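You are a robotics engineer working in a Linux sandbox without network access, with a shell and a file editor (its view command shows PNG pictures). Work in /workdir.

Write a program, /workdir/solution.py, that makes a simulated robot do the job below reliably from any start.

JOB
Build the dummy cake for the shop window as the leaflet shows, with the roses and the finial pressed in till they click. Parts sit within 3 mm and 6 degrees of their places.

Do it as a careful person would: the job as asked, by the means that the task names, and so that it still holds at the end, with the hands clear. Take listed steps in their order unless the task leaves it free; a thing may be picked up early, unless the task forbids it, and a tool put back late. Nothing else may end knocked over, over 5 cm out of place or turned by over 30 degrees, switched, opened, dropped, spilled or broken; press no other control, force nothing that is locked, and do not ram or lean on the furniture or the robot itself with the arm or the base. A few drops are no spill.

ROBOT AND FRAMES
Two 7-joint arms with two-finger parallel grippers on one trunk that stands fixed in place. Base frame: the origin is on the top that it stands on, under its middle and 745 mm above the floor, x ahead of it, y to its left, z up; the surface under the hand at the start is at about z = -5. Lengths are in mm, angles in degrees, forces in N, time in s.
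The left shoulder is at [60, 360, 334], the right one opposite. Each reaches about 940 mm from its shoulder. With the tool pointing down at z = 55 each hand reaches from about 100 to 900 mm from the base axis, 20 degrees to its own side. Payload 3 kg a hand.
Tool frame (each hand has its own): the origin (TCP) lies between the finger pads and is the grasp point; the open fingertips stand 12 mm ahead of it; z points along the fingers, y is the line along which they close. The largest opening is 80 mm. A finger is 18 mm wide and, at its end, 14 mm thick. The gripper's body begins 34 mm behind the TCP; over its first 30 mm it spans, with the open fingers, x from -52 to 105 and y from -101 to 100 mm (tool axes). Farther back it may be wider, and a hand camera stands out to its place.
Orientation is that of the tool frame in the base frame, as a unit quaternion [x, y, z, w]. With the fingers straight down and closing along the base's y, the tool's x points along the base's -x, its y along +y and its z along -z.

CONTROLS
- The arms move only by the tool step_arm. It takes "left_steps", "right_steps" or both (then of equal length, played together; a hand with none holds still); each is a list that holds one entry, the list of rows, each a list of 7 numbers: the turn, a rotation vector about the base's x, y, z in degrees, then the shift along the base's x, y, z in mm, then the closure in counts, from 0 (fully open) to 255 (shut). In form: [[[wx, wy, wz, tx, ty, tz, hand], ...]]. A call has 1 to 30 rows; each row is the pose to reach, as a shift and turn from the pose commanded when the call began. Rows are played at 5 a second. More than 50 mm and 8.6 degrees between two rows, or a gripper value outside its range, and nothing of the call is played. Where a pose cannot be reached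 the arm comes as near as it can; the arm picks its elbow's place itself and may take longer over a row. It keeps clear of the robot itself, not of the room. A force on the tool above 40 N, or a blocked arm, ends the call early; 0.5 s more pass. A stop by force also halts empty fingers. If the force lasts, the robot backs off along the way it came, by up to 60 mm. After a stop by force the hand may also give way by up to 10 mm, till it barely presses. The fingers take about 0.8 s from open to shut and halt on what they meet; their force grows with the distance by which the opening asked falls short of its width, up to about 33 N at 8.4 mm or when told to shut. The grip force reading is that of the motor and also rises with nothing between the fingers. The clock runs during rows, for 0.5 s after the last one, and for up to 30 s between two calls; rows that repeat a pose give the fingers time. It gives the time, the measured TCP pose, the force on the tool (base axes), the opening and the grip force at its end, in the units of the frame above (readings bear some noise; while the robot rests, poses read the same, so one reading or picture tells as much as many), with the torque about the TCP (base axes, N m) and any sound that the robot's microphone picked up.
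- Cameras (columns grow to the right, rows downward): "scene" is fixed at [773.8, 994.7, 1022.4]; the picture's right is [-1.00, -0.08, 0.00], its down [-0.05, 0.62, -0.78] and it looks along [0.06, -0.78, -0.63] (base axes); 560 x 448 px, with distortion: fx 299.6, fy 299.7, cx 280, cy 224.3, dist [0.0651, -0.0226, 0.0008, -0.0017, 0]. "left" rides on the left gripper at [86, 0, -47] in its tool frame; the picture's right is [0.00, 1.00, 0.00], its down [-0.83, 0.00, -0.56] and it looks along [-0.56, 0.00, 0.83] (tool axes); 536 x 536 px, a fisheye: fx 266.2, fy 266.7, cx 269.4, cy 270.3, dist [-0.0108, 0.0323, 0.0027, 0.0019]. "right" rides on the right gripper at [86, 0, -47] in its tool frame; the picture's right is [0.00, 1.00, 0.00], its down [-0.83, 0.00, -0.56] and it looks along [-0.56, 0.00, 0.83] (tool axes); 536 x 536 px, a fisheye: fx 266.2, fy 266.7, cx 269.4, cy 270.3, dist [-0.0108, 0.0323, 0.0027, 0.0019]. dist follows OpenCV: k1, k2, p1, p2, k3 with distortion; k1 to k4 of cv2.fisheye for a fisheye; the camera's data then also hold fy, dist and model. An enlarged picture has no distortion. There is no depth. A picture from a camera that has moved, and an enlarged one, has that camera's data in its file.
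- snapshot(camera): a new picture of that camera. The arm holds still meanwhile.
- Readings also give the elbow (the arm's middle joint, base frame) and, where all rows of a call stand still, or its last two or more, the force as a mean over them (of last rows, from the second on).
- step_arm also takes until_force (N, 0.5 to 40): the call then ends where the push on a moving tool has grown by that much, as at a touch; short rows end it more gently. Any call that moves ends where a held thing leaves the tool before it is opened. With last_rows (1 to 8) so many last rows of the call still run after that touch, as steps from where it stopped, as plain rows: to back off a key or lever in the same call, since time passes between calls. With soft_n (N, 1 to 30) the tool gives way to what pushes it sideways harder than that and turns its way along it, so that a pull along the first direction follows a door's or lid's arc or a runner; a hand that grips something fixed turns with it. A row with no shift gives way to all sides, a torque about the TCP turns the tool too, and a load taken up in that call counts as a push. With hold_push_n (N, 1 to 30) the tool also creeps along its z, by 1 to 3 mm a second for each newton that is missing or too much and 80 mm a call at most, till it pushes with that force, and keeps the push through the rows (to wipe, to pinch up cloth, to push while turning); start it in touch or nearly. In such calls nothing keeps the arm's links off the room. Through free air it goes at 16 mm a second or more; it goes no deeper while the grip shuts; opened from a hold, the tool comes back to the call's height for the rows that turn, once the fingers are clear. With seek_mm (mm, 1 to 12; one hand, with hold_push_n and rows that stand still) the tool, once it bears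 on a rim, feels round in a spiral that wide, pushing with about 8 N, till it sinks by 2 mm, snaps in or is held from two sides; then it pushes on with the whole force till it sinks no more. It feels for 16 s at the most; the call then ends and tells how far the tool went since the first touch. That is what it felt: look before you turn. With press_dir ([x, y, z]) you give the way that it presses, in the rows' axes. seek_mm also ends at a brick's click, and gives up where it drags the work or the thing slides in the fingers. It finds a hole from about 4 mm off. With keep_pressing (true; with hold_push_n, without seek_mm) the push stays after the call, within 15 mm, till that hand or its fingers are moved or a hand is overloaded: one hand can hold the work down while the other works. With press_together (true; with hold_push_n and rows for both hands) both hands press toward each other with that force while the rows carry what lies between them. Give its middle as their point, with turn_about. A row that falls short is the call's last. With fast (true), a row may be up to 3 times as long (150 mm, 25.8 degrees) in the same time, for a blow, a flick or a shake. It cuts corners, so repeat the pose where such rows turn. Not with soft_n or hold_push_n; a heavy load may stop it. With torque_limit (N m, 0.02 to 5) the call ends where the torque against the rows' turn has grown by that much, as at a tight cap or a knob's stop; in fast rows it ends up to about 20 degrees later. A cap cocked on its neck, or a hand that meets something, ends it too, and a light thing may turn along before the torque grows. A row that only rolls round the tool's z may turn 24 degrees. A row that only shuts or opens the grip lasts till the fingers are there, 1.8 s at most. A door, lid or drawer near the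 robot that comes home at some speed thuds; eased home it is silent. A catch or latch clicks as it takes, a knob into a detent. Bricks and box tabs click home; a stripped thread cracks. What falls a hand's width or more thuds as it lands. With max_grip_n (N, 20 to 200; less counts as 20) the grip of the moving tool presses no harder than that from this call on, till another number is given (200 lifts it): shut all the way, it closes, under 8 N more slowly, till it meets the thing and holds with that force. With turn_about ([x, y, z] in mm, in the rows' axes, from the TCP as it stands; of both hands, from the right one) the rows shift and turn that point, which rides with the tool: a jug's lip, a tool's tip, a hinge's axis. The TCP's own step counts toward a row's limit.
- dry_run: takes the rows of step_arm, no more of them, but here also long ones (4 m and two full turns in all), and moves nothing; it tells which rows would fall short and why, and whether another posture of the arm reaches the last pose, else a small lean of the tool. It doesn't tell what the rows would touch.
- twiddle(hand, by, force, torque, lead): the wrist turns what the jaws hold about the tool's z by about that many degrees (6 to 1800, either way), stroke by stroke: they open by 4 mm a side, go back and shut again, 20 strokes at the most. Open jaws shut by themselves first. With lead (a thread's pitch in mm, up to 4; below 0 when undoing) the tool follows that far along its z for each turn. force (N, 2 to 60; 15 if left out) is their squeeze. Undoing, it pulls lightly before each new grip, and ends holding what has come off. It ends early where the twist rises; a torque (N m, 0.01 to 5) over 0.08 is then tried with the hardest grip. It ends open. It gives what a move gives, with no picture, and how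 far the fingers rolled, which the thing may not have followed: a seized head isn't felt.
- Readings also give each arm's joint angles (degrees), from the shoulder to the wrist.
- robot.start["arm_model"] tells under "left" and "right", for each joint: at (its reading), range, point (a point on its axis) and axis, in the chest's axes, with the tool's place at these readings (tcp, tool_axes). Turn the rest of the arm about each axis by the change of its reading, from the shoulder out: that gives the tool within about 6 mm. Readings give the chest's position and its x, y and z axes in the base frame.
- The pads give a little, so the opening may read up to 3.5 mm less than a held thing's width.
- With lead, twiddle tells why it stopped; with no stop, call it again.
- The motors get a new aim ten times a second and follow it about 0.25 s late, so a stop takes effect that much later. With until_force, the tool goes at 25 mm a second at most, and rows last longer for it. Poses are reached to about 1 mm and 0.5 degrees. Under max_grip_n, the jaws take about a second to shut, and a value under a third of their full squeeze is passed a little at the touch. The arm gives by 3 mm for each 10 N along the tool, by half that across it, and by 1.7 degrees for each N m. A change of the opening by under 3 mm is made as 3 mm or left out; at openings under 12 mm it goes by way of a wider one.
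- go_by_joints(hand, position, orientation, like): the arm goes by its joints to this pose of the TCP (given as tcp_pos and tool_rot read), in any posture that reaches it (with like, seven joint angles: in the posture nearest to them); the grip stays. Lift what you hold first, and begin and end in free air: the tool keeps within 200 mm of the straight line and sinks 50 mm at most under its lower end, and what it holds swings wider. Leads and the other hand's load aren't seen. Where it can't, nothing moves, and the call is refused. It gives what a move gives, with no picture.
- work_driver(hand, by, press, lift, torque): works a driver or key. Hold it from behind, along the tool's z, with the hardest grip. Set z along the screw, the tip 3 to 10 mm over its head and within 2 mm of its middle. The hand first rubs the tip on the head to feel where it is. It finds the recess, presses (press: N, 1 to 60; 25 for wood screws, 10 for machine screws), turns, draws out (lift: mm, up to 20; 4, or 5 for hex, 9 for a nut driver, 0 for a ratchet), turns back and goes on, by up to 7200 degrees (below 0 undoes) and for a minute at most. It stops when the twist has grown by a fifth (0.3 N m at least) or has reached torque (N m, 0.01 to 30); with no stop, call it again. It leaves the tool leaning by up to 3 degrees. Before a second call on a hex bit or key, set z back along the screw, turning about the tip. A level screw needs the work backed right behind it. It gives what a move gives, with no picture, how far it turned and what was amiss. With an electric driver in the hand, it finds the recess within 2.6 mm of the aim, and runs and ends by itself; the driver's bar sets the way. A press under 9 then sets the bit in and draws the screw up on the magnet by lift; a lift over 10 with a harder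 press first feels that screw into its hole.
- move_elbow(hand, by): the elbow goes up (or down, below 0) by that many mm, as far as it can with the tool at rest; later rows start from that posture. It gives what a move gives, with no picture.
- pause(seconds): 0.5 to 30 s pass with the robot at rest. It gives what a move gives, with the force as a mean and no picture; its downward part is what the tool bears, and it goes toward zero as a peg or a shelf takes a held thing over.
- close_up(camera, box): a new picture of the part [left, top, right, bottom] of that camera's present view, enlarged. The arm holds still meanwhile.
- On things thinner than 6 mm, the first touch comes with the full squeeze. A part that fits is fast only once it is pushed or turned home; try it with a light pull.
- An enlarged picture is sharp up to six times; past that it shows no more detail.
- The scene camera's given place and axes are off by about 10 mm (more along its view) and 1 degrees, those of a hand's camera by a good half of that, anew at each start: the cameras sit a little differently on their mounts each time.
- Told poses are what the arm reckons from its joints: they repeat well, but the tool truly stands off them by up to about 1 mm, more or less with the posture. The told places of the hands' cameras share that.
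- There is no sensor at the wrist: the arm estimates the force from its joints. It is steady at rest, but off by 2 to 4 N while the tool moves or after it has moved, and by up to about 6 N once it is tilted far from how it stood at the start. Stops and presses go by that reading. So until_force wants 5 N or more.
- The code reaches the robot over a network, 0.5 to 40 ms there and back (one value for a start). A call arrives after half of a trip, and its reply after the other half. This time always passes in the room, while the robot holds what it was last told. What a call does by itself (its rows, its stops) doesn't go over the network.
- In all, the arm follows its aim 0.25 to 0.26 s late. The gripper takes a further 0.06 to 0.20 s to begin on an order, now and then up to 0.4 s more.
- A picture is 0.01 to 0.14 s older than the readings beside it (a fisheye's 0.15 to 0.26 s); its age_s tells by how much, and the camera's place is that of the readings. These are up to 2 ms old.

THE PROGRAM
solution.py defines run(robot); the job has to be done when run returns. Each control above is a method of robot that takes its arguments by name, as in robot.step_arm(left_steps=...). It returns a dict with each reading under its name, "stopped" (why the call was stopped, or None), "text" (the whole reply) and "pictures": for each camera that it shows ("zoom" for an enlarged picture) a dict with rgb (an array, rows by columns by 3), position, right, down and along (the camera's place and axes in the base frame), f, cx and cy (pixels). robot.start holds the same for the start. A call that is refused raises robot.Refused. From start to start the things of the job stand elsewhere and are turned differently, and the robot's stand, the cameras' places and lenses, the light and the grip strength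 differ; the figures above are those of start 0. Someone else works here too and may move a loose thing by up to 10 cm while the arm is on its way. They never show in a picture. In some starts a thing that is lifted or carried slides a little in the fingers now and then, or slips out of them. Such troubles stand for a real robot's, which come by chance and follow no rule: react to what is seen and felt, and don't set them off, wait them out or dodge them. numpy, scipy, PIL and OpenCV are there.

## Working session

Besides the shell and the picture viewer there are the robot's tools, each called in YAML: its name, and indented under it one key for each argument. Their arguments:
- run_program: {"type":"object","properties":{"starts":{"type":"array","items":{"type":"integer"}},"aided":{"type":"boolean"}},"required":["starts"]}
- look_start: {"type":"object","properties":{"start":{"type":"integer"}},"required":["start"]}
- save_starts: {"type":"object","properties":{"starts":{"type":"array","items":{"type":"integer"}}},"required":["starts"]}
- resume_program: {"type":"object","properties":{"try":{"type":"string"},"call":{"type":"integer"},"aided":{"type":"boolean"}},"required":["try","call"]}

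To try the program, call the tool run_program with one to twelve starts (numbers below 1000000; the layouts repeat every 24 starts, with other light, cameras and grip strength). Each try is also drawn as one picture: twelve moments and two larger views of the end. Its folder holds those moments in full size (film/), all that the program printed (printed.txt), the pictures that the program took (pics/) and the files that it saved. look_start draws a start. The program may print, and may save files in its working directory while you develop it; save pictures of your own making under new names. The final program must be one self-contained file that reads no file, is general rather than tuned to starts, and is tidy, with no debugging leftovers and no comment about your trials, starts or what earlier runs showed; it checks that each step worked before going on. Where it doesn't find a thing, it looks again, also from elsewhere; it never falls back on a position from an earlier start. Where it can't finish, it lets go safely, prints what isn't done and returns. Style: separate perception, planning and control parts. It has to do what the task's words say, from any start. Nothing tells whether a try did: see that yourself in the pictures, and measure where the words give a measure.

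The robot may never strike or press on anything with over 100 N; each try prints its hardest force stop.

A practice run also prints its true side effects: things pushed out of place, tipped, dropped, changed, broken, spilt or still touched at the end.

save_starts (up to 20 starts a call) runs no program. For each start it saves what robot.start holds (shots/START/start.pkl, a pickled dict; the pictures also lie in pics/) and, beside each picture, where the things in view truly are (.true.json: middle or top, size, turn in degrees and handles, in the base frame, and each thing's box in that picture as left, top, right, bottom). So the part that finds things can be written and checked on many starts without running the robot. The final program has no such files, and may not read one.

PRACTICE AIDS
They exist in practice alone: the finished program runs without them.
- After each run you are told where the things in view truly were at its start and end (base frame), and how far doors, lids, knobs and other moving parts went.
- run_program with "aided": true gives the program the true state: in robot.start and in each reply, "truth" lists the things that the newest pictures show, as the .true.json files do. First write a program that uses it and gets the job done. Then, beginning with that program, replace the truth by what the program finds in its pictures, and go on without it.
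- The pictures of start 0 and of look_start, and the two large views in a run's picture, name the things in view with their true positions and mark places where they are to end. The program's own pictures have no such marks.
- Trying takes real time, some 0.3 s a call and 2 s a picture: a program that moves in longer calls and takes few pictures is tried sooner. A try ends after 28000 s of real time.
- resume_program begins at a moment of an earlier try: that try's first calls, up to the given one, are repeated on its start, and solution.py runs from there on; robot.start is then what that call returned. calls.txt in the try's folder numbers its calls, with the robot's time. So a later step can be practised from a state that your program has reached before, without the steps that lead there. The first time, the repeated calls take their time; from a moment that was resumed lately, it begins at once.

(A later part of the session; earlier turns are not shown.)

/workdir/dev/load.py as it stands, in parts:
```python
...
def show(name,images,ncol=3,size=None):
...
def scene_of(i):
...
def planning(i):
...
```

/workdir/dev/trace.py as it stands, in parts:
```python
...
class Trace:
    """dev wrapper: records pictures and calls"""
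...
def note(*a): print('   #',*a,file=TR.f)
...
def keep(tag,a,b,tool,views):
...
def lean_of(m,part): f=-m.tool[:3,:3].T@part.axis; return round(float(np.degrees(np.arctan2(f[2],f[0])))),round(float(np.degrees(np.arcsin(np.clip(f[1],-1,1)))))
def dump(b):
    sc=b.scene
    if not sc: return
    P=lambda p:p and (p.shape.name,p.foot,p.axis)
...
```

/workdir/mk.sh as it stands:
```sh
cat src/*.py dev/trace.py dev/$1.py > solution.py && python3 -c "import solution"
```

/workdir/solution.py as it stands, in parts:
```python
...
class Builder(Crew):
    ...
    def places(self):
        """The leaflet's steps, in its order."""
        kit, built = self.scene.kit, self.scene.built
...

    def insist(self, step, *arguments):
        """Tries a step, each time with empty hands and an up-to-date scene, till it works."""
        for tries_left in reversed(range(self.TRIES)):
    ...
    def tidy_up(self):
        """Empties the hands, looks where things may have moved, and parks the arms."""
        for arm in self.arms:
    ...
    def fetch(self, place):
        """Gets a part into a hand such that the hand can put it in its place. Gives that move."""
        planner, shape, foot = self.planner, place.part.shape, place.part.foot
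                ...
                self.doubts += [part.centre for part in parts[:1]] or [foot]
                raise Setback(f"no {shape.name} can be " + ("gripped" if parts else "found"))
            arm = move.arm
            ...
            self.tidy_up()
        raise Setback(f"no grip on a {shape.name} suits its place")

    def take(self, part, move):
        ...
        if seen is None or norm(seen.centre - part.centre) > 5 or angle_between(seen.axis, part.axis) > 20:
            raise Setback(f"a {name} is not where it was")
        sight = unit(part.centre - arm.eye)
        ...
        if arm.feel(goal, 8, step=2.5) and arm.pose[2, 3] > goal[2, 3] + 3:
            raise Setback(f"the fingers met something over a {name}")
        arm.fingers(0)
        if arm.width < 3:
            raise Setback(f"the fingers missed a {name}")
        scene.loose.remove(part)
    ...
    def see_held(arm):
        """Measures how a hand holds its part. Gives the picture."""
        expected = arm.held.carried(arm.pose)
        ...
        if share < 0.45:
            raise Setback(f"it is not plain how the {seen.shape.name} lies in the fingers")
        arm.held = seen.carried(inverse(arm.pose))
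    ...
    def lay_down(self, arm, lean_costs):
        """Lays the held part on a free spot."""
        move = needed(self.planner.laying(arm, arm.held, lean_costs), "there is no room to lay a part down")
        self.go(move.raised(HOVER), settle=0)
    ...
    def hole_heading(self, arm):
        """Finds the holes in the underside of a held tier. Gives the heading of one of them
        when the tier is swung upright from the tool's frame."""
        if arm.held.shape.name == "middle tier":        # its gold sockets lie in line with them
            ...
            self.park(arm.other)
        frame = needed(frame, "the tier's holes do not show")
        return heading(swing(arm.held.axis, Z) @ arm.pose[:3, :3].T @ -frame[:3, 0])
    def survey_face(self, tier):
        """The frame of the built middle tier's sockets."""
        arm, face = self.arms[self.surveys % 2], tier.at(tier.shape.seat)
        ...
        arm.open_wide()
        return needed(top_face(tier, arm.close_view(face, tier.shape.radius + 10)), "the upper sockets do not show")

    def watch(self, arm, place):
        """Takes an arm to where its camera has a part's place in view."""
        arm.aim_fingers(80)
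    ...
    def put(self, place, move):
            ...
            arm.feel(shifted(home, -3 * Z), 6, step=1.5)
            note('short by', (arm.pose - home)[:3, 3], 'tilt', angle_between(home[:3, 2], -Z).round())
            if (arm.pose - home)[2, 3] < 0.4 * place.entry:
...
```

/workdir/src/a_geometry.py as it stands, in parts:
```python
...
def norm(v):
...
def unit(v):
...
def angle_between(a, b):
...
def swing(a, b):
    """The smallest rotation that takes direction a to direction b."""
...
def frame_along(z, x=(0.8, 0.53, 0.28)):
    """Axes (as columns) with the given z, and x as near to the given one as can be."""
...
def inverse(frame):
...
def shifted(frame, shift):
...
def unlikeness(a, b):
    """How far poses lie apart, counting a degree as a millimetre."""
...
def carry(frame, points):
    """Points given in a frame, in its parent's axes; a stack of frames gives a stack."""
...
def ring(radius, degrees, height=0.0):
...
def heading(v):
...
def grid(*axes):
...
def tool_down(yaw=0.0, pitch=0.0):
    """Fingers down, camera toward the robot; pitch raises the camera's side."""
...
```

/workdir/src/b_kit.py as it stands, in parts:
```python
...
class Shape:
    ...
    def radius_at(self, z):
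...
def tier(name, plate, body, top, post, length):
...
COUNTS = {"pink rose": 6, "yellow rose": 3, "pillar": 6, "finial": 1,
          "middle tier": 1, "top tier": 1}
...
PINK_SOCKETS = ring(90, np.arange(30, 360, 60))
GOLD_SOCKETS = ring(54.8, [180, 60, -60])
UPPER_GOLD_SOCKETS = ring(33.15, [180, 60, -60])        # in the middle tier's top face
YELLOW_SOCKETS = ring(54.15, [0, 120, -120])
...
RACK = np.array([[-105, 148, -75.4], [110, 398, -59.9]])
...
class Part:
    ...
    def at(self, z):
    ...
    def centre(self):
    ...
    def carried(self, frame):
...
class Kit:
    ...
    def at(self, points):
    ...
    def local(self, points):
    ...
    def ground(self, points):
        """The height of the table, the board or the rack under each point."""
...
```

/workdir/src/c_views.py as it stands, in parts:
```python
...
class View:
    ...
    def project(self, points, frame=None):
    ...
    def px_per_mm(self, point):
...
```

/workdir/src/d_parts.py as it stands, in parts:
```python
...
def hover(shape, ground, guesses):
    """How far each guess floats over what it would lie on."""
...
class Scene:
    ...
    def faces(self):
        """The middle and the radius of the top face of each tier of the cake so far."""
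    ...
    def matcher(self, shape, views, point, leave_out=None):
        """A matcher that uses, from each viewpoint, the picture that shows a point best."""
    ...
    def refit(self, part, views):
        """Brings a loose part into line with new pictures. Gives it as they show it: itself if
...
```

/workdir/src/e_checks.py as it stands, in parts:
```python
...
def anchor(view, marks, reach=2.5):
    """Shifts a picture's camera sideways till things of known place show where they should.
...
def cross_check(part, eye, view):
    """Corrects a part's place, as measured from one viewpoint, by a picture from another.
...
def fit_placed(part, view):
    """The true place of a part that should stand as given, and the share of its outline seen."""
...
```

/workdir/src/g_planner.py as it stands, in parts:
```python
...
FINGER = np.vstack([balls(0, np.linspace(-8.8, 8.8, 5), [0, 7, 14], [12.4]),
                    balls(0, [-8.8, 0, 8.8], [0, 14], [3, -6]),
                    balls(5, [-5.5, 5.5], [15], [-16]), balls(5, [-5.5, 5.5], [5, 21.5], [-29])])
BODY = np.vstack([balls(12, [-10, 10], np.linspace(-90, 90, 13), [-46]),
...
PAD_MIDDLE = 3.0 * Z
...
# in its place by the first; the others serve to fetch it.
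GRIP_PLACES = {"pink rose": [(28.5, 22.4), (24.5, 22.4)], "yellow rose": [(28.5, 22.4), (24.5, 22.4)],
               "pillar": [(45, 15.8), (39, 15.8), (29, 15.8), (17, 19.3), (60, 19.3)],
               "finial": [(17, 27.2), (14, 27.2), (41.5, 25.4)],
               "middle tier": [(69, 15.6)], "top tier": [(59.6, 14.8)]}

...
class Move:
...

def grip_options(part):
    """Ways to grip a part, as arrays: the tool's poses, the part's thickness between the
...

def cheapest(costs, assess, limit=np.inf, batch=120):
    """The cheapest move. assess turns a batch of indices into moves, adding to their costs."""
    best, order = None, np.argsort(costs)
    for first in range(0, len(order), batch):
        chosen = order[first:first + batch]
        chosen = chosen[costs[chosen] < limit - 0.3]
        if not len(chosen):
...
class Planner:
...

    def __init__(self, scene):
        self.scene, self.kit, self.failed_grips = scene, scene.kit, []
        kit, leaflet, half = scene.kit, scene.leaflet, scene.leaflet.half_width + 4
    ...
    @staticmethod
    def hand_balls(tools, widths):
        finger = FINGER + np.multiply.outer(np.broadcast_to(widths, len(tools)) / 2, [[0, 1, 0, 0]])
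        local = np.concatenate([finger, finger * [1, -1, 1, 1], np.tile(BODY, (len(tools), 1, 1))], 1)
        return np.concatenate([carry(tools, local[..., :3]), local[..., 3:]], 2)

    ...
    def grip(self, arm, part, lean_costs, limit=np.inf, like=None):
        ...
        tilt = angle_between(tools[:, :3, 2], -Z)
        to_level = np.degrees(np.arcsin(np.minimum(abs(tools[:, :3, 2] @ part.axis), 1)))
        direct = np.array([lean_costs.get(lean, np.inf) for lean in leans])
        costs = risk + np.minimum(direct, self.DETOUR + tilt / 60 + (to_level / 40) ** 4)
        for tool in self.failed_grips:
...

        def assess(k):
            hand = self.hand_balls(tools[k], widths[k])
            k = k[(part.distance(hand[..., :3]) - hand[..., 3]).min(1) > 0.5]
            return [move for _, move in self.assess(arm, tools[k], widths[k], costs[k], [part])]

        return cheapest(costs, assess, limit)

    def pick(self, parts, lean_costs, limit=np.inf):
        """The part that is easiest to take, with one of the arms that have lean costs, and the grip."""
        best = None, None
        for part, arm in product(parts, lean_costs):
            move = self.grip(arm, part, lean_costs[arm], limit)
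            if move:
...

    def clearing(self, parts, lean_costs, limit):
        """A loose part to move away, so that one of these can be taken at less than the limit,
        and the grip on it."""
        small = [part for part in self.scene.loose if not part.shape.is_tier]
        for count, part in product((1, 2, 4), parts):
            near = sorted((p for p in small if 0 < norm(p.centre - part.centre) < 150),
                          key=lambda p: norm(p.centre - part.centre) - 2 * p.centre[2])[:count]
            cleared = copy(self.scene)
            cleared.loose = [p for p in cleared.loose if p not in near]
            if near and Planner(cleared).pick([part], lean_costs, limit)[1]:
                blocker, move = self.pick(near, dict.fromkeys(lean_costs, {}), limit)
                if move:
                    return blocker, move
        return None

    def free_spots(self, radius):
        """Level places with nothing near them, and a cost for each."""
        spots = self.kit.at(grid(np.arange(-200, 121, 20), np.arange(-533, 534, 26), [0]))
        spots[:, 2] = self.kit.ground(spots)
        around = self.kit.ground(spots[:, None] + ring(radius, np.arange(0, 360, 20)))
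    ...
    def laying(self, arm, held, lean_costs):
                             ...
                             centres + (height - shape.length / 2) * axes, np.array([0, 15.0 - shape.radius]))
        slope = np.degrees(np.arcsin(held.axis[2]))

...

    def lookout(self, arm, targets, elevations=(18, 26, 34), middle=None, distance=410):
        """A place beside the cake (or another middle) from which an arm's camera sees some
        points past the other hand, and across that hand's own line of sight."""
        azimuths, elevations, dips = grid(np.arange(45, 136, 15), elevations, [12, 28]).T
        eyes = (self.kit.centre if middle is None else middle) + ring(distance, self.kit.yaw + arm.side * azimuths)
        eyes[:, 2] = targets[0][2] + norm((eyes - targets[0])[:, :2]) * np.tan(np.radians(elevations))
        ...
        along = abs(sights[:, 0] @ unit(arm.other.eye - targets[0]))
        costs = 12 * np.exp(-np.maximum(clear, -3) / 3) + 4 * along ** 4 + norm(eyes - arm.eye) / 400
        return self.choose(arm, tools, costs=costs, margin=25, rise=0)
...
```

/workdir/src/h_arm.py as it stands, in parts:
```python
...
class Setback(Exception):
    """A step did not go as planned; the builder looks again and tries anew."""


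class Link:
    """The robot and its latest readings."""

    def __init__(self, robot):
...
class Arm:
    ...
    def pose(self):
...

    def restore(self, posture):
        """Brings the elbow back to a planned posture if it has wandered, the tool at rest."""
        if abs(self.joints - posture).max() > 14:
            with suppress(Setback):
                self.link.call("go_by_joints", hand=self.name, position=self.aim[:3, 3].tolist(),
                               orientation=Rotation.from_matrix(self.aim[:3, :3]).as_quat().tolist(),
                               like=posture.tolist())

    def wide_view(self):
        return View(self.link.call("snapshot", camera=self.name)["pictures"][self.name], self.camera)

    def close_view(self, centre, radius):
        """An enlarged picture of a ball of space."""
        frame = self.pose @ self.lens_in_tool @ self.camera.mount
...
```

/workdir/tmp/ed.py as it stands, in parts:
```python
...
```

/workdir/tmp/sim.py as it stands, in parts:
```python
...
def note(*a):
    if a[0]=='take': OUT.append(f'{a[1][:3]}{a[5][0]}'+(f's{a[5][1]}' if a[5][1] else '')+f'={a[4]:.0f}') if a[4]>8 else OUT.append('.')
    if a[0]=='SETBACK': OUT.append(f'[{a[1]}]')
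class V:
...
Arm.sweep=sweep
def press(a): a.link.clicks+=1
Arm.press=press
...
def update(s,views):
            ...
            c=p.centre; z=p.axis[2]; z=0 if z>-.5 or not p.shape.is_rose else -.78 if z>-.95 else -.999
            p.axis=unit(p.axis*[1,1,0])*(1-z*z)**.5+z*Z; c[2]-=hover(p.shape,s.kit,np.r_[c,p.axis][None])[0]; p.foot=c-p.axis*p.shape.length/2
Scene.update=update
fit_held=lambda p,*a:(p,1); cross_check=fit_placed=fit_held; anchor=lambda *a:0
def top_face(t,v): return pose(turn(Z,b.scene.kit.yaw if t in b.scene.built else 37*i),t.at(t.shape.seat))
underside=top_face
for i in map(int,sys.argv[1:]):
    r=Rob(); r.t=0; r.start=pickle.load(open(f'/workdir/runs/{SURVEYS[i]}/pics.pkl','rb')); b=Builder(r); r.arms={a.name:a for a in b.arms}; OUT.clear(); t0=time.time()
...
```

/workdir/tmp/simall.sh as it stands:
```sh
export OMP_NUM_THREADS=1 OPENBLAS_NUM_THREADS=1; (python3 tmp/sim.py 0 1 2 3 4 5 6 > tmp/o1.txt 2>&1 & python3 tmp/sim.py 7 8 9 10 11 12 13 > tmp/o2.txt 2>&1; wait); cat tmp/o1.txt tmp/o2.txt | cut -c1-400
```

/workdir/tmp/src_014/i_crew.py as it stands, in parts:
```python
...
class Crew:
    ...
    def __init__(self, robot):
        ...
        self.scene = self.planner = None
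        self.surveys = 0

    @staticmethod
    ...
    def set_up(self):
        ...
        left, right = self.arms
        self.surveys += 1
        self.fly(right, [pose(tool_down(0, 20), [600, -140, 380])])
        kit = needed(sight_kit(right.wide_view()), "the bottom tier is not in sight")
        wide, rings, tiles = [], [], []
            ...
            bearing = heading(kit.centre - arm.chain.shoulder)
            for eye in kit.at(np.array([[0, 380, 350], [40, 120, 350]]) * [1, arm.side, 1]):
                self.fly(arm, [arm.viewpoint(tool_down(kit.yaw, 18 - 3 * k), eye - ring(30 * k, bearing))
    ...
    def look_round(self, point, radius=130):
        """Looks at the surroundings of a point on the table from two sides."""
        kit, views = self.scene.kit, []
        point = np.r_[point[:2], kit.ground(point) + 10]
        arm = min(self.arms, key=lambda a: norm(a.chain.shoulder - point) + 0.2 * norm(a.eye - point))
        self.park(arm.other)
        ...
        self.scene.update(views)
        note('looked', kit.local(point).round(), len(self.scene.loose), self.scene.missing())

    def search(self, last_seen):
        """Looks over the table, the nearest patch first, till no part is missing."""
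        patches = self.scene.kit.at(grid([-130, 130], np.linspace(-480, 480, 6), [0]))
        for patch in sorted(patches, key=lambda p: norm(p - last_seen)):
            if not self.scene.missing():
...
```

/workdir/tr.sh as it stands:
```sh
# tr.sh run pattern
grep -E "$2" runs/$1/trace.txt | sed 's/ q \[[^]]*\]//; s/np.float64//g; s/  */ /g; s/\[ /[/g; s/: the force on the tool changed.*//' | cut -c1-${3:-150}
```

```bash
cd /workdir && python3 - <<'EOF'
exec(open('tmp/ed.py').read())
span('src/h_arm.py','    def restore(self','    def wide_view','''    def restore(self, posture):
        """Brings the elbow back to a planned posture if it has wandered, in stages that are
        small enough for the tool to stay where it is."""
        with suppress(Setback):
            for _ in range(5):
                change = posture - self.joints
                if abs(change).max() < 14:
                    break
                self.link.call("go_by_joints", hand=self.name, position=self.aim[:3, 3].tolist(),
                               orientation=Rotation.from_matrix(self.aim[:3, :3]).as_quat().tolist(),
                               like=(self.joints + change * min(1, 22 / abs(change).max())).tolist())

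''')
edit('src/i_crew.py',
('''        self.surveys = 0
''','''        self.attempt = 0        # how often the present step has been tried before
'''),
('''        self.surveys += 1
        self.fly(right, [pose(tool_down(0, 20), [600, -140, 380])])
''','''        aside = ring(15 * self.attempt, 140 * self.attempt)
        self.fly(right, [pose(tool_down(0, 20), [600, -140, 380] + 2 * aside)])
'''),
("* [1, arm.side, 1]):","* [1, arm.side, 1] + aside / 2):"),
("        point = np.r_[point[:2], kit.ground(point) + 10]\n","        point = np.r_[point[:2], self.scene.ground(point) + 10]\n"),
("        kit, views = self.scene.kit, []\n","        views = []\n"),("kit.local(point)","self.scene.kit.local(point)"),
("np.linspace(-480, 480, 6), [0]))\n        for patch in sorted(patches,","np.linspace(-480, 480, 6), [0]))\n        for patch in sorted([*patches, self.scene.faces()[-1][0]],"))
EOF
cat > src/j_builder.py <<'EOF'
# ======================================================================================
# Control: fetching parts
# ======================================================================================

class Fetcher(Crew):
    def __init__(self, robot):
        super().__init__(robot)
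        self.doubts = []        # points near which loose parts may have moved

    def empty_hands(self):
        for arm in self.arms:
            if arm.held and arm.width < 3:
                self.doubts.append(arm.pose[:3, 3])
                arm.held = None
            arm.back_out()
            if arm.held:
                self.lay_down(arm, {})

    def tidy_up(self):
        """Empties the hands, looks where things may have moved, and parks the arms."""
        self.empty_hands()
        while self.doubts:
            point = self.doubts.pop()
            self.doubts = [other for other in self.doubts if norm((other - point)[:2]) > 40]
            with suppress(Setback):
                self.look_round(point)
            self.search(point)
        for arm in self.arms:
            self.park(arm)

    def fetch(self, place):
        """Gets a part into a hand such that the hand can put it in its place. Gives that move."""
        planner, shape, foot = self.planner, place.part.shape, place.part.foot
        lean_costs = {arm: planner.lean_costs(arm, shape, foot) for arm in self.arms}
        for _ in range(6):
            parts = [part for part in self.scene.loose if part.shape is shape]
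            part, move = planner.pick(parts, lean_costs)
            if move is None or move.cost > planner.RISKY:
                part, move = planner.clearing(parts, lean_costs, move.cost - 1 if move else np.inf) or (part, move)
            if move is None:
                self.doubts.append(parts[self.attempt % len(parts)].centre if parts else foot)
                raise Setback(f"no {shape.name} can be " + ("gripped" if parts else "found"))
            arm, wanted = move.arm, part.shape is shape
            self.doubts.append(part.centre)
            self.take(*self.approach(part, move, lean_costs[arm] if wanted else {}))
            self.doubts.pop()
            if wanted:
                yaws = (place.yaw - self.hole_heading(arm) + np.array([0, 120, 240]) if shape.is_tier
                        else range(0, 360, 10))
                setting = planner.setting(arm, arm.held, foot, yaws)
                if setting:
                    return setting
            self.lay_down(arm, lean_costs[arm])
            self.tidy_up()
        raise Setback(f"no grip on a {shape.name} suits its place")

    def approach(self, part, move, lean_costs):
        """Goes over a loose part and suits the grip to how it lies now. Gives both."""
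        arm, name = move.arm, part.shape.name
        arm.aim_fingers(80)
        self.go(move.raised(HOVER))
        for _ in range(3):
            view, planned = arm.close_view(part.centre, part.shape.radius + 55), move.tool
            old = part
            part = needed(self.scene.refit(part, [view]), f"a {name} is not where it was")
            keep('hover', old, part, arm.pose, [view])
            move = needed(self.planner.grip(arm, part, lean_costs, like=planned), f"a {name} cannot be gripped")
            note('take', name, self.scene.kit.local(part.centre).round(), 'cost', round(move.cost, 1), lean_of(move, part), part.centre - old.centre, angle_between(old.axis, part.axis).round(), round(part.merit, 2), unlikeness(move.tool, planned).round())
            if unlikeness(move.tool, planned) > 4:
                self.go(move.raised(HOVER))
            if unlikeness(move.tool, planned) < 25:
                break
        return part, move

    def take(self, part, move):
        """Picks up a loose part and sees how it lies in the hand."""
        arm, name = move.arm, part.shape.name
        self.planner.failed_grips.append(move.tool)
        arm.aim_fingers(move.width)
        arm.line(shifted(move.tool, HOVER * Z), settle=3)
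        arm.dive(shifted(move.tool, 35 * Z))
        if arm.feel(move.tool, 8, within=18, step=2.5) > 3:
            raise Setback(f"the fingers met something over a {name}")
        arm.fingers(0)
        if arm.width < 3:
            raise Setback(f"the fingers missed a {name}")
        self.scene.loose.remove(part)
        arm.held = part.carried(inverse(arm.pose))
        arm.back_out()
        self.see_held(arm)
        self.planner.failed_grips.pop()

    @staticmethod
    def see_held(arm):
        """Measures how a hand holds its part. Gives the picture."""
        expected = arm.held.carried(arm.pose)
        view = arm.close_view(expected.centre, max(expected.shape.length / 2, expected.shape.radius) + 15)
        seen, share = fit_held(expected, arm.pose, view)
        note('held', round(share, 2), 'moved', seen.foot - expected.foot, angle_between(seen.axis, expected.axis).round(1), 'w', arm.width)
        keep('held', expected, seen, arm.pose, [view])
        if share < 0.45:
            raise Setback(f"it is not plain how the {seen.shape.name} lies in the fingers")
        arm.held = seen.carried(inverse(arm.pose))
        return view

    def lay_down(self, arm, lean_costs):
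        """Lays the held part on a free spot."""
        self.park(arm.other)
        move = needed(self.planner.laying(arm, arm.held, lean_costs), "there is no room to lay a part down")
        self.go(move.raised(HOVER), settle=0)
        arm.dive(shifted(move.tool, 15 * Z))
        arm.feel(shifted(move.tool, -1.5 * Z), 6, within=6, step=2)
        part, arm.held = arm.held.carried(arm.pose), None
        note('laid', self.scene.kit.local(part.centre).round(), part.axis, (arm.pose - move.tool)[2, 3].round(1))
        self.scene.loose.append(part)
        self.doubts.append(part.centre)
        arm.fingers(move.width)
        arm.back_out()

    def hole_heading(self, arm):
        """Finds the holes in the underside of a held tier. Gives the heading of one of them
        when the tier is swung upright from the tool's frame."""
        if arm.held.shape.name == "middle tier":        # its gold sockets lie in line with them
            view = self.see_held(arm)
            frame = top_face(arm.held.carried(arm.pose), view)
        else:
            self.go(self.planner.showing(arm))
            self.go(self.planner.lookout(arm.other, carry(arm.pose, arm.held.foot)[None], from_below=True))
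            self.see_held(arm)
            arm.other.open_wide()
            view = arm.other.close_view(carry(arm.pose, arm.held.centre), 70)
            frame = underside(cross_check(arm.held.carried(arm.pose), arm.eye, view), view)
            self.park(arm.other)
        frame = needed(frame, "the tier's holes do not show")
        return heading(swing(arm.held.axis, Z) @ arm.pose[:3, :3].T @ -frame[:3, 0])


# ======================================================================================
# Control: building the cake
# ======================================================================================

class Builder(Fetcher):
    TRIES = 10      # for each step of the leaflet

    def build(self):
        self.insist(self.set_up)
        self.insist(self.search, self.scene.kit.at(RACK[1]))
        for place in self.places():
            self.insist(self.complete, place)

    def places(self):
        """The leaflet's steps, in its order."""
        kit, built = self.scene.kit, self.scene.built
        yield from socket_places(kit, "pink rose", kit.frame, PINK_SOCKETS)
        yield from socket_places(kit, "pillar", kit.frame, GOLD_SOCKETS)
        yield tier_place(kit, "middle tier", built[-3:])
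        face = self.insist(self.survey_face, built[-1])
        yield from socket_places(kit, "yellow rose", face, YELLOW_SOCKETS)
        yield from socket_places(kit, "pillar", face, UPPER_GOLD_SOCKETS)
        yield tier_place(kit, "top tier", built[-3:])
        yield finial_place(kit, built[-1])

    def insist(self, step, *arguments):
        """Tries a step, each time with empty hands and an up-to-date scene, till it works."""
        for self.attempt in range(self.TRIES):
            try:
                self.tidy_up()
                return step(*arguments)
            except TROUBLES as trouble:
                note('SETBACK', trouble); dump(self)
                if self.attempt == self.TRIES - 1:
                    raise

    def survey_face(self, tier):
        """The frame of the built middle tier's sockets."""
        arm, face = self.arms[1 - self.attempt % 2], tier.at(tier.shape.seat)
        self.go(self.planner.lookout(arm, face[None] + 30 * Z, from_above=True))
        arm.open_wide()
        view = arm.close_view(face, tier.shape.radius + 10)
        return needed(top_face(tier, view), "the upper sockets do not show")

    def complete(self, place):
        """Does one step of the leaflet and makes sure of it, by the click or by a look."""
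        if place.part not in self.scene.built:
            move = self.fetch(place)
            if self.put(place, move):
                return
            if not place.clicks and self.is_home(self.see_placed(move.arm.other, place), place):
                return
            self.reclaim(move, place)
        self.mend(place)

    def watch(self, arm, place):
        """Takes an arm to where its camera has a part's place in view."""
        arm.aim_fingers(80)
        self.go(self.planner.lookout(arm, place.part.foot + (place.entry + np.c_[[0, 8, 16]]) * Z))

    def line_up(self, arm, place, aside):
        """Brings a held part just over its place, by both cameras, or that much aside along the
        line of sight. Gives the pose to command for the part to be home."""
        goal = place.part
        foot = goal.foot + aside * unit((arm.other.eye - goal.foot) * [1, 1, 0])
        for _ in range(4):
            self.see_held(arm)
            view = arm.other.close_view(goal.foot + place.entry * Z, goal.shape.radius + 30)
            anchor(view, place.marks)
            seen = cross_check(arm.held.carried(arm.pose), arm.eye, view)
            note('cross', 'moved', seen.foot - arm.held.carried(arm.pose).foot, 'off', seen.foot - goal.foot, seen.axis[:2])
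            keep('cross', arm.held.carried(arm.pose), seen, arm.pose, [view])
            rotation = swing(seen.axis, goal.axis)
            home = pose(rotation, foot - rotation @ seen.foot) @ arm.pose
            if self.planner.gap(self.planner.hand_balls(home[None], arm.width))[0] < -3:
                raise Setback(f"the {goal.shape.name} has slid in the fingers")
            aimed = seen.carried(arm.aim @ inverse(arm.pose))
            arm.line(shifted(home, (place.entry + 5) * Z), step=4, settle=1)
            if norm((aimed.foot - foot)[:2]) < 2 and angle_between(aimed.axis, goal.axis) < 2.5:
                break
        return shifted(home, (carry(arm.aim, arm.held.foot) - carry(arm.pose, arm.held.foot)) * [1, 1, 0])

    def put(self, place, move):
        """Puts a held part in its place and lets go of it. Tells whether it clicked."""
        arm = move.arm
        self.go(move.raised(RETREAT), settle=0)
        arm.dive(shifted(move.tool, (place.entry + 10) * Z))
        self.watch(arm.other, place)
        clicks = self.link.clicks
        for aside in 0, 1.6, -1.6, 0:
            home = self.line_up(arm, place, aside)
            arm.line(shifted(home, (place.entry + 3) * Z))
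            note('aimed', (arm.pose - home)[:2, 3])
            short = arm.feel(shifted(home, -3 * Z), 6, within=place.entry + 7) - 3
            note('short by', (arm.pose - home)[:3, 3], 'tilt', angle_between(home[:3, 2], -Z).round(), 'MISS' * bool(short >= 0.4 * place.entry))
            if short < 0.4 * place.entry:
                break
            arm.line(shifted(home, (place.entry + 10) * Z), step=4, settle=1)
        else:
            raise Setback(f"the {place.part.shape.name} does not go in")
        if place.clicks and self.link.clicks == clicks:
            arm.press(30)
        arm.held = None
        self.scene.built.append(place.part)
        arm.fingers(move.width)
        arm.back_out()
        return place.clicks and self.link.clicks > clicks

    @staticmethod
    def see_placed(arm, place):
        """A part as it stands in or near its place, or None if it does not show there."""
        goal = place.part
        view = arm.close_view(goal.centre, goal.shape.radius + 35)
        seen, share = fit_placed(goal, view)
        note('placed', goal.shape.name, round(share, 2), seen.foot - goal.foot, seen.axis[:2])
        keep('placed', goal, seen, arm.pose, [view])
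        return seen if share > (0.42 if goal.shape.is_rose else 0.6) else None

    @staticmethod
    def is_home(seen, place):
        return seen and norm(seen.foot - place.part.foot) < 3 and angle_between(seen.axis, Z) < 5

    def reclaim(self, move, place):
        """Takes a part back into the grip if it has come away clinging to a finger."""
        arm = move.arm
        self.go(move.raised(RETREAT + 30))
        arm.fingers(0)
        if arm.width > 3:
            self.scene.built.remove(place.part)
            arm.held = place.part.carried(inverse(move.tool))
            raise Setback(f"the {place.part.shape.name} clung to a finger")

    def mend(self, place):
        """Looks again at a part that may not be home, and presses it down if it is there."""
        name, seen = place.part.shape.name, None
        for arm in self.arms:
            self.park(arm.other)
            self.watch(arm, place)
            seen = self.see_placed(arm, place) or seen
            if not place.clicks and self.is_home(seen, place):
                return
        if seen is None or angle_between(seen.axis, Z) > 15:
            self.scene.built.remove(place.part)
            self.doubts.append(place.part.centre)
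            raise Setback(f"the {name} has not stayed in its place")
        if not self.press_from_above(seen, 30 if place.clicks else 8):
            raise Setback(f"the {name} is not home")

    def press_from_above(self, part, force):
        """Presses a part down with the shut fingers. Tells whether it clicked."""
        self.tidy_up()
        move = needed(self.planner.pressing(self.arms, part), "there is no room to press")
        arm, clicks = move.arm, self.link.clicks
        arm.aim_fingers(0)
        self.go(move.raised(RETREAT), settle=0)
        arm.dive(shifted(move.tool, 10 * Z))
        if arm.feel(shifted(move.tool, -12 * Z), 6, within=16) > 2:
            arm.press(force)
        arm.back_out()
        return self.link.clicks > clicks

    def withdraw(self):
        """Lays down whatever is held and takes the open hands out of the way."""
        for _ in range(3):
            with suppress(*TROUBLES):
                self.empty_hands()
        for arm in self.arms * 2:
            if not arm.held:
                with suppress(*TROUBLES):
                    self.park(arm)
                    arm.open_wide()

    def left_to_do(self):
        built = [part.shape.name for part in self.scene.built] if self.scene else []
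        return ", ".join(f"{count - built.count(name)} {name}" for name, count in COUNTS.items()
                         if built.count(name) < count)


def run(robot):
    builder = Builder(robot)
    try:
        builder.build()
        print("The cake is built.")
    except TROUBLES as trouble:
        print(f"The cake is not finished: {trouble}. Not put on yet: {builder.left_to_do() or 'nothing'}.")
    finally:
        builder.withdraw()
EOF
python3 - <<'EOF'
exec(open('tmp/ed.py').read())
edit('src/h_arm.py',('''tries anew."""

''','''tries anew."""


TROUBLES = Setback, ValueError      # the latter comes from fits to pictures that show nothing of use

'''))
edit('src/g_planner.py',('''    def lookout(self, arm, targets, elevations=(18, 26, 34), middle=None, distance=410):
        """A place beside the cake (or another middle) from which an arm's camera sees some
        points past the other hand, and across that hand's own line of sight."""
''','''    def lookout(self, arm, targets, from_above=False, from_below=False):
        """A place to the side from which an arm's camera sees some points past the other hand,
        and across that hand's own line of sight."""
        elevations, distance = ([45], 200) if from_above else ([-30], 290) if from_below else ([18, 26, 34], 410)
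'''),("(self.kit.centre if middle is None else middle)","(targets[0] if from_below else self.kit.centre)"),("4 * along ** 4","6 * along ** 4"))
edit('dev/trace.py',("def dump(b):\n","def dump(b):\n    if isinstance(sys.exc_info()[1],ValueError): import traceback; traceback.print_exc(file=TR.f)\n"))
s=open('tmp/sim.py').read()
s=s.replace("hover(p.shape,s.kit,","hover(p.shape,s.ground,").replace("cross_check=fit_placed=fit_held;","fit_placed=fit_held; cross_check=lambda p,*a:p;").replace("def press(a):","def press(a,f):")
open('tmp/sim.py','w').write(s)
EOF
cat > dev/e7.py <<'EOF'
_run=run; _wd=Builder.withdraw
def _withdraw(b): _wd(b); dump(b)
Builder.withdraw=_withdraw
def run(robot): _run(Trace(robot))
EOF
sh mk.sh e7 && sh tmp/simall.sh
```

```text
Still running in the background as job /tmp/bash_jobs.1000/67f64cab3367 (pid 4663).
```

```bash
cd /workdir && cat tmp/o1.txt tmp/o2.txt | cut -c1-300; ps aux | grep sim.py | head -3
```

```text
0 cpu30 t926 ...pin0s-34=12 .pin0s-90=12 .pin42s46=12 ........yel0=9 ...pil-15=10 ...
1 cpu30 t902 ...pin0=10 .pin-19s-34=12 .pin-2s-12=13 ......yel30=9 yel-45=15 ...pil180=10 ...
2 cpu77 t1060 ...pin-165=11 .pil150=10 pin19s38=14 .pil150=10 pil135=11 .....yel-15=11 .yel-1s31=13 .yel165s90=16 ...pil180s90=14 ...
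3 cpu27 t799 ...pin45=9 pin45=13 pin-45=14 ..........pil-180s-90=14 ...
7 cpu42 t1036 .pin180=10 .pin30=10 pin180=11 .pin178s-45=12 .pin-25s43=21 .....yel0=9 .yel-45=12 .yel3s47=13 ...pil0=13 ..fin-165=9 .
8 cpu80 t1174 ..pin-158s-33=13 .pin-61s-37=15 pin-150=10 .pil-165=11 pin-23s-90=14 .pin-120=17 ...pil0=10 ....pil180=11 yel0s48=13 ..pil119s90=14 .pil-171s-90=15 ..fin180=12 .
9 cpu101 t397 .pin55=9 pin-179s-34=12 .pin-158s-49=14 .yel-1s-8=12 pin-45=13 .[no pink rose can be gripped] FAILED
10 cpu34 t1002 ...pin30=8 pin2s32=12 .pin-45=15 .....yel179s-25=12 .yel180=12 .yel-45=13 ...pil-180s-90=14 ..fin-15=9 .
11 cpu33 t959 ...pin-15=10 .pin-158s-90=13 .pil150=10 pin-134s-28=14 .......yel30=8 pil-165=10 ..pil0=10 ...
12 cpu83 t1087 ..pin0=9 .pil150=10 pin-1s34=12 .pil150=10 pil135=11 pin-172s90=13 .yel76s90=11 pin94s90=24 ..........pil-102s90=16 ..fin162s-31=13 .
13 cpu39 t940 ...pin0=9 .pin45=10 pin1s35=13 .......yel164s-90=12 .pil0=11 .pil0s90=15 .pil-179s-50=15 ...
agent     4800  0.0  0.0   4320  2680 ?        S    05:45   0:00 grep sim.py
```

```bash
cd /workdir && kill -- -$(cat /tmp/bash_jobs.1000/67f64cab3367/pid); cat > tmp/why.py <<'EOF'
exec(open('/workdir/tmp/k2.py').read().split("if __name__")[0])
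ims=[]
for i in map(int,sys.argv[2:]):
    sc,P,arms=planning(i); kit=sc.kit; L=sc.loose
    for part in L:
        if part.shape.is_tier: continue
        sc.loose=[part]; P.DETOUR=0
        best=P.pick([part],dict.fromkeys(arms,{}))[1]
        if best and best.cost<float(sys.argv[1]): continue
        tools,th,leans,risk=grip_options(part); g=P.gap(P.hand_balls(tools,th+4.5),[part]); k=g>.3; a=arms[0]
        q,c=a.chain.solve(tools[k][:3000]) if k.any() else (0,np.zeros(0)); ok=np.isfinite(c)
        print(i,part.shape.name,kit.local(part.centre).round(),part.axis@kit.frame[:3,:3],best and (round(float(best.cost),1),lean_of(best,part)),'free',k.sum(),'ik',ok.sum(),'room',ok.any() and P.arm_gap(a,q[ok],tools[k][:3000][ok]).max().round())
        s2,views,T=scene_of(i); v=s2.matcher(part.shape,views,part.centre).views[0]; r=int(70*v.px_per_mm(part.centre))
        ims.append(cv2.resize(cv2.getRectSubPix(v.rgb,(2*r,2*r),tuple(map(float,v.project(part.centre)))),(190,190)))
show('a',ims,min(6,len(ims)))
EOF
python3 tmp/why.py 8 0 1 2 3 4 5 6 7 8 9 10 11 12 13
```

```text
3 pink rose [-166.   99.  -80.] [0.87 0.03 0.5 ] (12.0, (40, 0)) free 35 ik 22 room 13.0
5 pink rose [177.  56. -73.] [ 0.01  0.01 -1.  ] (13.3, (-69, 0)) free 228 ik 0 room False
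6 pillar [-161.  127.  -80.] [ 0.34 -0.94  0.  ] (15.6, (171, -90)) free 29 ik 29 room 12.0
7 pink rose [119. 227. -64.] [ 0.44 -0.9  -0.06] (13.4, (-25, 43)) free 2 ik 2 room 32.0
8 pink rose [178.  48. -73.] [ 0.02  0.   -1.  ] (9.2, (-120, 0)) free 295 ik 129 room 24.0
9 pink rose [-119.  263.  -65.] [ 0.41  0.91 -0.  ] None free 0 ik 0 room False
12 pink rose [125. 364. -64.] [-0.45 -0.89  0.01] (15.5, (94, 90)) free 4 ik 4 room 36.0
```

View /workdir/tmp/a.png

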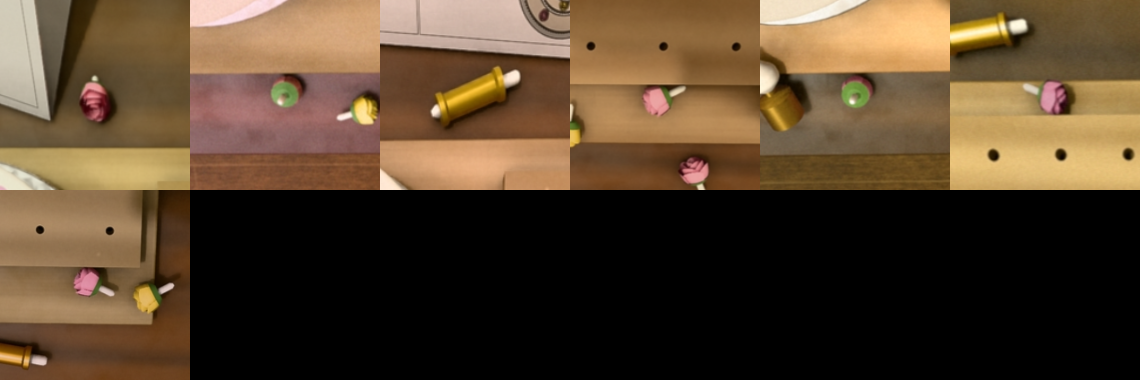

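```bash
cd /workdir && python3 - <<'EOF'
exec(open('tmp/ed.py').read())
span('src/g_planner.py','def grip_options(part)','def cheapest(','''def span_between_pads(part, point, closings):
    """For level closing directions through a point: the middle and the thickness of as much
    of a part as comes between the pads."""
    z = np.c_[np.linspace(0.1, part.shape.length - 0.1, 40)]
    skin = carry(part.frame, ring(part.shape.radius_at(z), np.arange(0, 360, 20), z).reshape(-1, 3)) - point
    depths = np.where(abs(np.cross(Z, closings) @ skin.T) < 10.5, closings @ skin.T, 0)
    return point + closings * (depths.max(1) + depths.min(1))[:, None] / 2, np.ptp(depths, axis=1)


def grip_options(part):
    """Ways to grip a part, as arrays: the tool's poses, the part's thickness between the
    pads, the lean (-1 if the grip only serves to fetch the part) and how unsafe the grip is."""
    shape, options = part.shape, []
    level = frame_along(part.axis, Z + 1e-3 * X)
    shifts = grid([0], [0]) if shape.is_tier else grid([0, -4, 4], [0, 2, 3.5, 5, 6.5, 8])

    def add(rotations, points, thickness, leans, risk):
        i, k = grid(range(len(rotations)), range(len(shifts))).astype(int).T
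        points = np.broadcast_to(points, (len(rotations), 3))[i]
        tools = grip_poses(rotations[i], points, shifts[k])
        thickness, leans, risk = (np.broadcast_to(a, len(rotations))[i] for a in (thickness, leans, risk))
        risk = risk + (norm(shifts[k]) / 6) ** 4 + norm(shifts[k]) / 10 + 6 * tools[:, 2, 1] ** 2
        leans = np.where((tools[:, :3, :3] @ PAD_MIDDLE + tools[:, :3, 3] - points) @ part.axis > -1, leans, -1)
        sane = (tools[:, 2, 2] < -0.38) & (abs(tools[:, 2, 1]) < 0.6)
        options.append((tools[sane], thickness[sane], leans[sane], risk[sane]))

    # across the axis
    for place, (height, thickness) in enumerate(grip_places(shape)):
        leans = [90] if shape.is_tier else range(0, 360, 15) if place else SETTING_LEANS
        rolls, leans = grid(np.arange(0, 360, 15), leans).T
        add(grip_axes(part.axis, ring(1, rolls) @ level.T, leans), part.at(height), thickness,
            -1 if place else leans, 0.5 * max(0, place - 1))
    if not shape.is_tier:
        # end to end
        rolls, ends = grid(np.arange(-42, 43, 6), [1, -1]).T
        closings, ahead = ends[:, None] * part.axis, -ring(1, rolls) @ level.T
        add(np.stack([np.cross(closings, ahead), closings, ahead], -1), part.centre, shape.length,
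            -1, 1 + shape.length / 20)
        # askew
        rotations = np.array([tool_down(*angles) for angles in grid(range(0, 360, 10), range(-40, 41, 10))])
        points, thickness = span_between_pads(part, part.at(grip_places(shape)[1, 0]), rotations[..., 1])
        add(rotations, points, thickness, -1, shape.length / 30 * (1 + 3.5 * (rotations[..., 1] @ part.axis) ** 2))
    return [np.concatenate(column) for column in zip(*options)]


''')
s=open('tmp/why.py').read()
s=s.replace("lean_of(best,part)),'free'","lean_of(best,part),best.arm.name,best.posture.round(),'gaps',P.gap(P.hand_balls(shifted(best.tool,np.c_[[0,4,14,30]]*Z),best.width),[part]).round(1),'w',best.width.round(),best.tool[2,:3]),'free'").replace(",'ik',ok.sum(),'room',ok.any() and P.arm_gap(a,q[ok],tools[k][:3000][ok]).max().round()","")
open('tmp/why.py','w').write(s)
EOF
time python3 tmp/why.py 7 0 1 2 3 4 5 6 7 8 9 10 11 12 13 | sed 's/array//g; s/np.float64//g; s/  */ /g'
```

```text
1 yellow rose [-161. 415. -74.] [-0.01 0.01 -1. ] (7.4, (-45, 0), 'left', ([ -0., 25., 0., 144., 26., 54., 8.]), 'gaps', ([ 1.5, 5.5, 12.1, 23. ]), 'w', (30.0), ([ 0.71, 0.01, -0.71])) free 2782
3 pink rose [-166. 99. -80.] [0.87 0.03 0.5 ] (9.0, (130, 60), 'left', ([ 43., 31., 0., 131., 111., 30., 26.]), 'gaps', ([1.4, 1.6, 3.5, 7.8]), 'w', (34.0), ([ 0.64, 0. , -0.77])) free 196
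5 pink rose [177. 56. -73.] [ 0.01 0.01 -1. ] (13.3, (-69, 0), 'right', ([16., 65., 0., 61., 9., 72., 21.]), 'gaps', ([ 0.9, 2.9, 7.8, 22.9]), 'w', (30.0), ([ 0.34, 0. , -0.94])) free 321
5 pillar [-152. 196. -80.] [-0.21 -0.98 0.02] (7.4, (163, -90), 'left', ([ 43., 32., 0., 128., 12., 32., -165.]), 'gaps', ([ 1. , 4.6, 6.7, 17.9]), 'w', (76.0), ([-0.21, 0.02, -0.98])) free 94
6 pillar [-161. 127. -80.] [ 0.34 -0.94 0. ] (11.3, (169, -71), 'left', ([ 40., 21., 0., 154., 28., 14., -167.]), 'gaps', ([ 2. , 6. , 12.8, 12.8]), 'w', (73.0), ([-0.17, 0. , -0.98])) free 114
8 pink rose [178. 48. -73.] [ 0.02 0. -1. ] (9.2, (-120, 0), 'right', ([ 22., 72., 0., 49., 14., 85., -155.]), 'gaps', ([ 0.7, 4. , 10.3, 24.2]), 'w', (31.0), ([-0.49, -0. , -0.87])) free 409
8 pillar [-156. 165. -80.] [ 0.04 -1. 0.01] (7.3, (-171, -90), 'left', ([ 48., 25., 0., 142., 27., 22., -153.]), 'gaps', ([ 1.6, 4. , 9. , 17. ]), 'w', (76.0), ([-0.21, 0.01, -0.98])) free 28
12 pillar [-204. 205. -80.] [ 0.9 -0.44 0.01] (7.8, (-102, 90), 'left', ([ 9., 21., 0., 153., 69., 44., 6.]), 'gaps', ([ 0.3, 4.3, 14.3, 24.7]), 'w', (76.0), ([ 0.67, -0.01, -0.74])) free 182
13 pillar [-119. 151. -66.] [ 0.59 -0.81 -0.01] (8.0, (15, 0), 'left', ([ 35., 21., 0., 145., -43., 30., 17.]), 'gaps', ([ 1. , 1. , 7.2, 17.4]), 'w', (23.0), ([ 0.26, 0.26, -0.93])) free 151
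real	2m14.579s
user	2m51.594s
sys	0m1.176s
```

```bash
cd /workdir && python3 - <<'EOF'
exec(open('tmp/ed.py').read())
edit('src/g_planner.py',("tilt / 60 + (to_level / 40) ** 4)","tilt / 60 + np.minimum((to_level / 40) ** 4, 4 + to_level / 30))"))
EOF
cat > tmp/simall.sh <<'EOF'
export OMP_NUM_THREADS=1 OPENBLAS_NUM_THREADS=1; echo ${@:-0 1 2 3 4 5 6 7 8 9 10 11 12 13} | xargs -n1 -P2 sh -c 'timeout 150 python3 tmp/sim.py $0 2>&1 || echo $0 TIMEOUT' | sort -n | cut -c1-300
EOF
sh tmp/simall.sh 2 4 5 6 7 8 9 12
```

```text
         ~~~~~~~^^
    try: b.build()
  File "/workdir/tmp/sim.py", line 40, in <module>
  File "<string>", line 1295, in cheapest
  File "<string>", line 1486, in lay_for
  File "<string>", line 1500, in laying
  File "<string>", line 299, in empty_hands
  File "<string>", line 303, in tidy_up
  File "<string>", line 391, in lay_down
  File "<string>", line 431, in build
  File "<string>", line 449, in insist
<string>:1479: RuntimeWarning: invalid value encountered in arcsin
Traceback (most recent call last):
ValueError: cannot convert float NaN to integer
2 cpu97 t1023 ...pin-165=11 .pin-138s-58=14 .pil150=10 pin34s57=14 .....yel-15=11 .yel-1s31=12 .yel-158s70=14 ...pil180s90=14 ...
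4 TIMEOUT
5 TIMEOUT
6 cpu63 t1062 ....pin20s-48=14 .pil30=12 pin-45=14 .....yel-19s23=12 .yel1s-49=12 .yel-171s90=13 ..pil-15=9 .pil169s-71=19 ..fin-30=9 .
7 cpu43 t1034 .pin180=10 .pin30=10 pin180=11 .pin178s-45=12 .pin-172s-63=13 .....yel0=9 .yel177s-47=12 .yel-45=12 ...pil0=13 ..fin-165=9 .
8 cpu97 t1194 ..pin-148s-33=12 .pin-51s-37=14 pin-150=10 .pil-165=11 pin4s-57=13 .pin-90=17 pin-30=10 ...pil0=10 ....pil180=11 yel180s-48=13 ..pil119s90=14 .pil-171s-90=15 ..fin180=12 .
9 cpu103 t1170 .pin55=9 pin-179s-34=12 .pin-22s59=13 .pin9s-63=14 .yel9s-8=11 pin-45=13 ...pil0=13 ...yel178s33=11 .yel-30=12 .pil-135=14 .pil7s-90=14 .pil0=15 ..fin0=9 .
12 cpu98 t1040 ..pin0=9 .yel76s90=11 pin178s64=13 .pil150=10 pin-1s34=12 .pil150=10 pin15s-67=14 ..........pil-102s90=16 ..fin170s-90=14 .
```

```bash
cd /workdir && python3 - <<'EOF'
exec(open('tmp/ed.py').read())
edit('src/g_planner.py',("slope = np.degrees(np.arcsin(held.axis[2]))","slope = 90 - angle_between(held.axis, Z)"),
("to_level = np.degrees(np.arcsin(np.minimum(abs(tools[:, :3, 2] @ part.axis), 1)))","to_level = abs(90 - angle_between(tools[:, :3, 2], part.axis))"))
edit('tmp/sim.py',("OUT.append(f'[{a[1]}]')","OUT.append(f'[{a[1]}]'); b.TRIES=2"))
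EOF
sh tmp/simall.sh 4 5
```

```text
4 TIMEOUT
5 cpu62 t1040 ..pin30=8 pin179s5=10 .pin-15=11 .pin-90=17 pin-30=11 ......yel10s-38=13 .yel-45=13 .pil180=11 .pil-14s-90=14 .pil163s-90=15 ...
```

```bash
cd /workdir && sed -i 's/^for i in map(int,sys.argv\[1:\]):/import signal\ndef _t(*a):\n    import traceback; print(i,"TIMEOUT",*OUT,[f.name for f in traceback.extract_stack()][2:9],[(p.shape.name[:3],*b.scene.kit.local(p.centre)[:2].round().tolist()) for p in b.scene.loose],flush=True); os._exit(0)\nsignal.signal(signal.SIGTERM,_t)\n&/' tmp/sim.py; timeout 70 python3 tmp/sim.py 4
```

```text
4 TIMEOUT . pin165=10 . pin2s35=12 . pil0=12 pin-45=13 . ['insist', 'complete', 'fetch', 'clearing', 'pick', 'grip', 'cheapest'] [('top', 155.0, -331.0), ('mid', -39.0, -230.0), ('pin', -59.0, 423.0), ('pin', -11.0, 422.0), ('yel', 209.0, 257.0), ('yel', -123.0, 233.0), ('yel', -126.0, 366.0), ('pil', 173.0, 327.0), ('fin', 150.0, -49.0), ('pil', 170.0, 174.0), ('pil', -142.0, 149.0), ('pil', 154.0, 389.0), ('pil', -124.0, 277.0), ('pil', 60.0, 351.0)]
```

```bash
cd /workdir && python3 - <<'EOF'
exec(open('tmp/ed.py').read())
edit('src/g_planner.py',('''    def hand_balls(tools, widths):
        finger = FINGER + np.multiply.outer(np.broadcast_to(widths, len(tools)) / 2, [[0, 1, 0, 0]])
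        local = np.concatenate([finger, finger * [1, -1, 1, 1], np.tile(BODY, (len(tools), 1, 1))], 1)
''','''    def hand_balls(tools, widths, stride=1):
        finger = FINGER[::stride] + np.multiply.outer(np.broadcast_to(widths, len(tools)) / 2, [[0, 1, 0, 0]])
        local = np.concatenate([finger, finger * [1, -1, 1, 1], np.tile(BODY[::stride], (len(tools), 1, 1))], 1)
'''),('''
        def assess(k):
            hand = self.hand_balls(tools[k], widths[k])
            k = k[(part.distance(hand[..., :3]) - hand[..., 3]).min(1) > 0.5]
''','''
        def assess(k):
            k = k[self.gap(self.hand_balls(tools[k], widths[k], stride=12), [part]) > 0]
            hand = self.hand_balls(tools[k], widths[k])
            k = k[(part.distance(hand[..., :3]) - hand[..., 3]).min(1) > 0.5]
'''),('''def cheapest(costs, assess, limit=np.inf, batch=120):''','''def cheapest(costs, assess, limit=np.inf):'''),
('''    best, order = None, np.argsort(costs)
    for first in range(0, len(order), batch):
        chosen = order[first:first + batch]
''','''    best = None
    for chosen in np.split(np.argsort(costs), [120, 360, *range(800, len(costs), 800)]):
'''))
EOF
sh tmp/simall.sh 4 9
```

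```text
4 cpu72 t674 .pin165=10 .pin2s35=12 .pil0=12 pin-45=13 .yel3s30=11 yel180=9 [no grip on a pink rose suits its place] yel180=9 [no grip on a pink rose suits its place] FAILED
9 cpu52 t1170 .pin55=9 pin-179s-34=12 .pin-22s59=13 .pin9s-63=14 .yel9s-8=11 pin-45=13 ...pil0=13 ...yel178s33=11 .yel-30=12 .pil-135=14 .pil7s-90=14 .pil0=15 ..fin0=9 .
```

```bash
cd /workdir && python3 - <<'EOF'
exec(open('tmp/ed.py').read())
span('src/g_planner.py','    def clearing(self','    def free_spots','''    def clearing(self, parts, lean_costs, limit):
        """A loose part to move away, so that one of these can be taken at less than the limit,
        and the grip on it."""
        small = [part for part in self.scene.loose if not part.shape.is_tier]
        for count, part in product((1, 2, 4, None), parts):
            near = sorted((p for p in (small if count else self.scene.loose) if p is not part),
                          key=lambda p: norm(p.centre - part.centre) - 2 * p.centre[2])[:count]
            cleared = copy(self.scene)
            cleared.loose = [p for p in cleared.loose if p not in near]
            _, wished = Planner(cleared, self.failed_grips).pick([part], lean_costs, limit)
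            if wished:
                hand = self.hand_balls(shifted(wished.tool, np.c_[[0, 14, 30]] * Z), wished.width)
                blockers = [p for p in near if (p.distance(hand[..., :3]) - hand[..., 3]).min() < 3]
                blocker, move = self.pick(blockers, dict.fromkeys(lean_costs, {}), limit)
                if move:
                    return blocker, move
        return None

''')
edit('src/g_planner.py',('''    def __init__(self, scene):
        self.scene, self.kit, self.failed_grips = scene, scene.kit, []''','''    def __init__(self, scene, failed_grips=()):
        self.scene, self.kit, self.failed_grips = scene, scene.kit, list(failed_grips)'''))
EOF
sh tmp/simall.sh 4 12 2 8 && sh mk.sh e7
```

```text
2 cpu52 t1023 ...pin-165=11 .pin-138s-58=14 .pil150=10 pin34s57=14 .....yel-15=11 .yel-1s31=12 .yel-158s70=14 ...pil180s90=14 ...
4 cpu44 t325 .pin165=10 .pin2s35=12 .pil0=12 pin-45=13 .[no pink rose can be gripped] FAILED
8 cpu47 t1194 ..pin-148s-33=12 .pin-51s-37=14 pin-150=10 .pil-165=11 pin4s-57=13 .pin-90=17 pin-30=10 ...pil0=10 ....pil180=11 yel180s-48=13 ..pil119s90=14 .pil-171s-90=15 ..fin180=12 .
12 cpu48 t1056 ..pin0=9 .yel76s90=11 pin178s64=13 .pil150=10 pin-1s34=12 .pil150=10 pin15s-67=14 ..........pil-102s90=16 ..fin170s-90=14 .
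```

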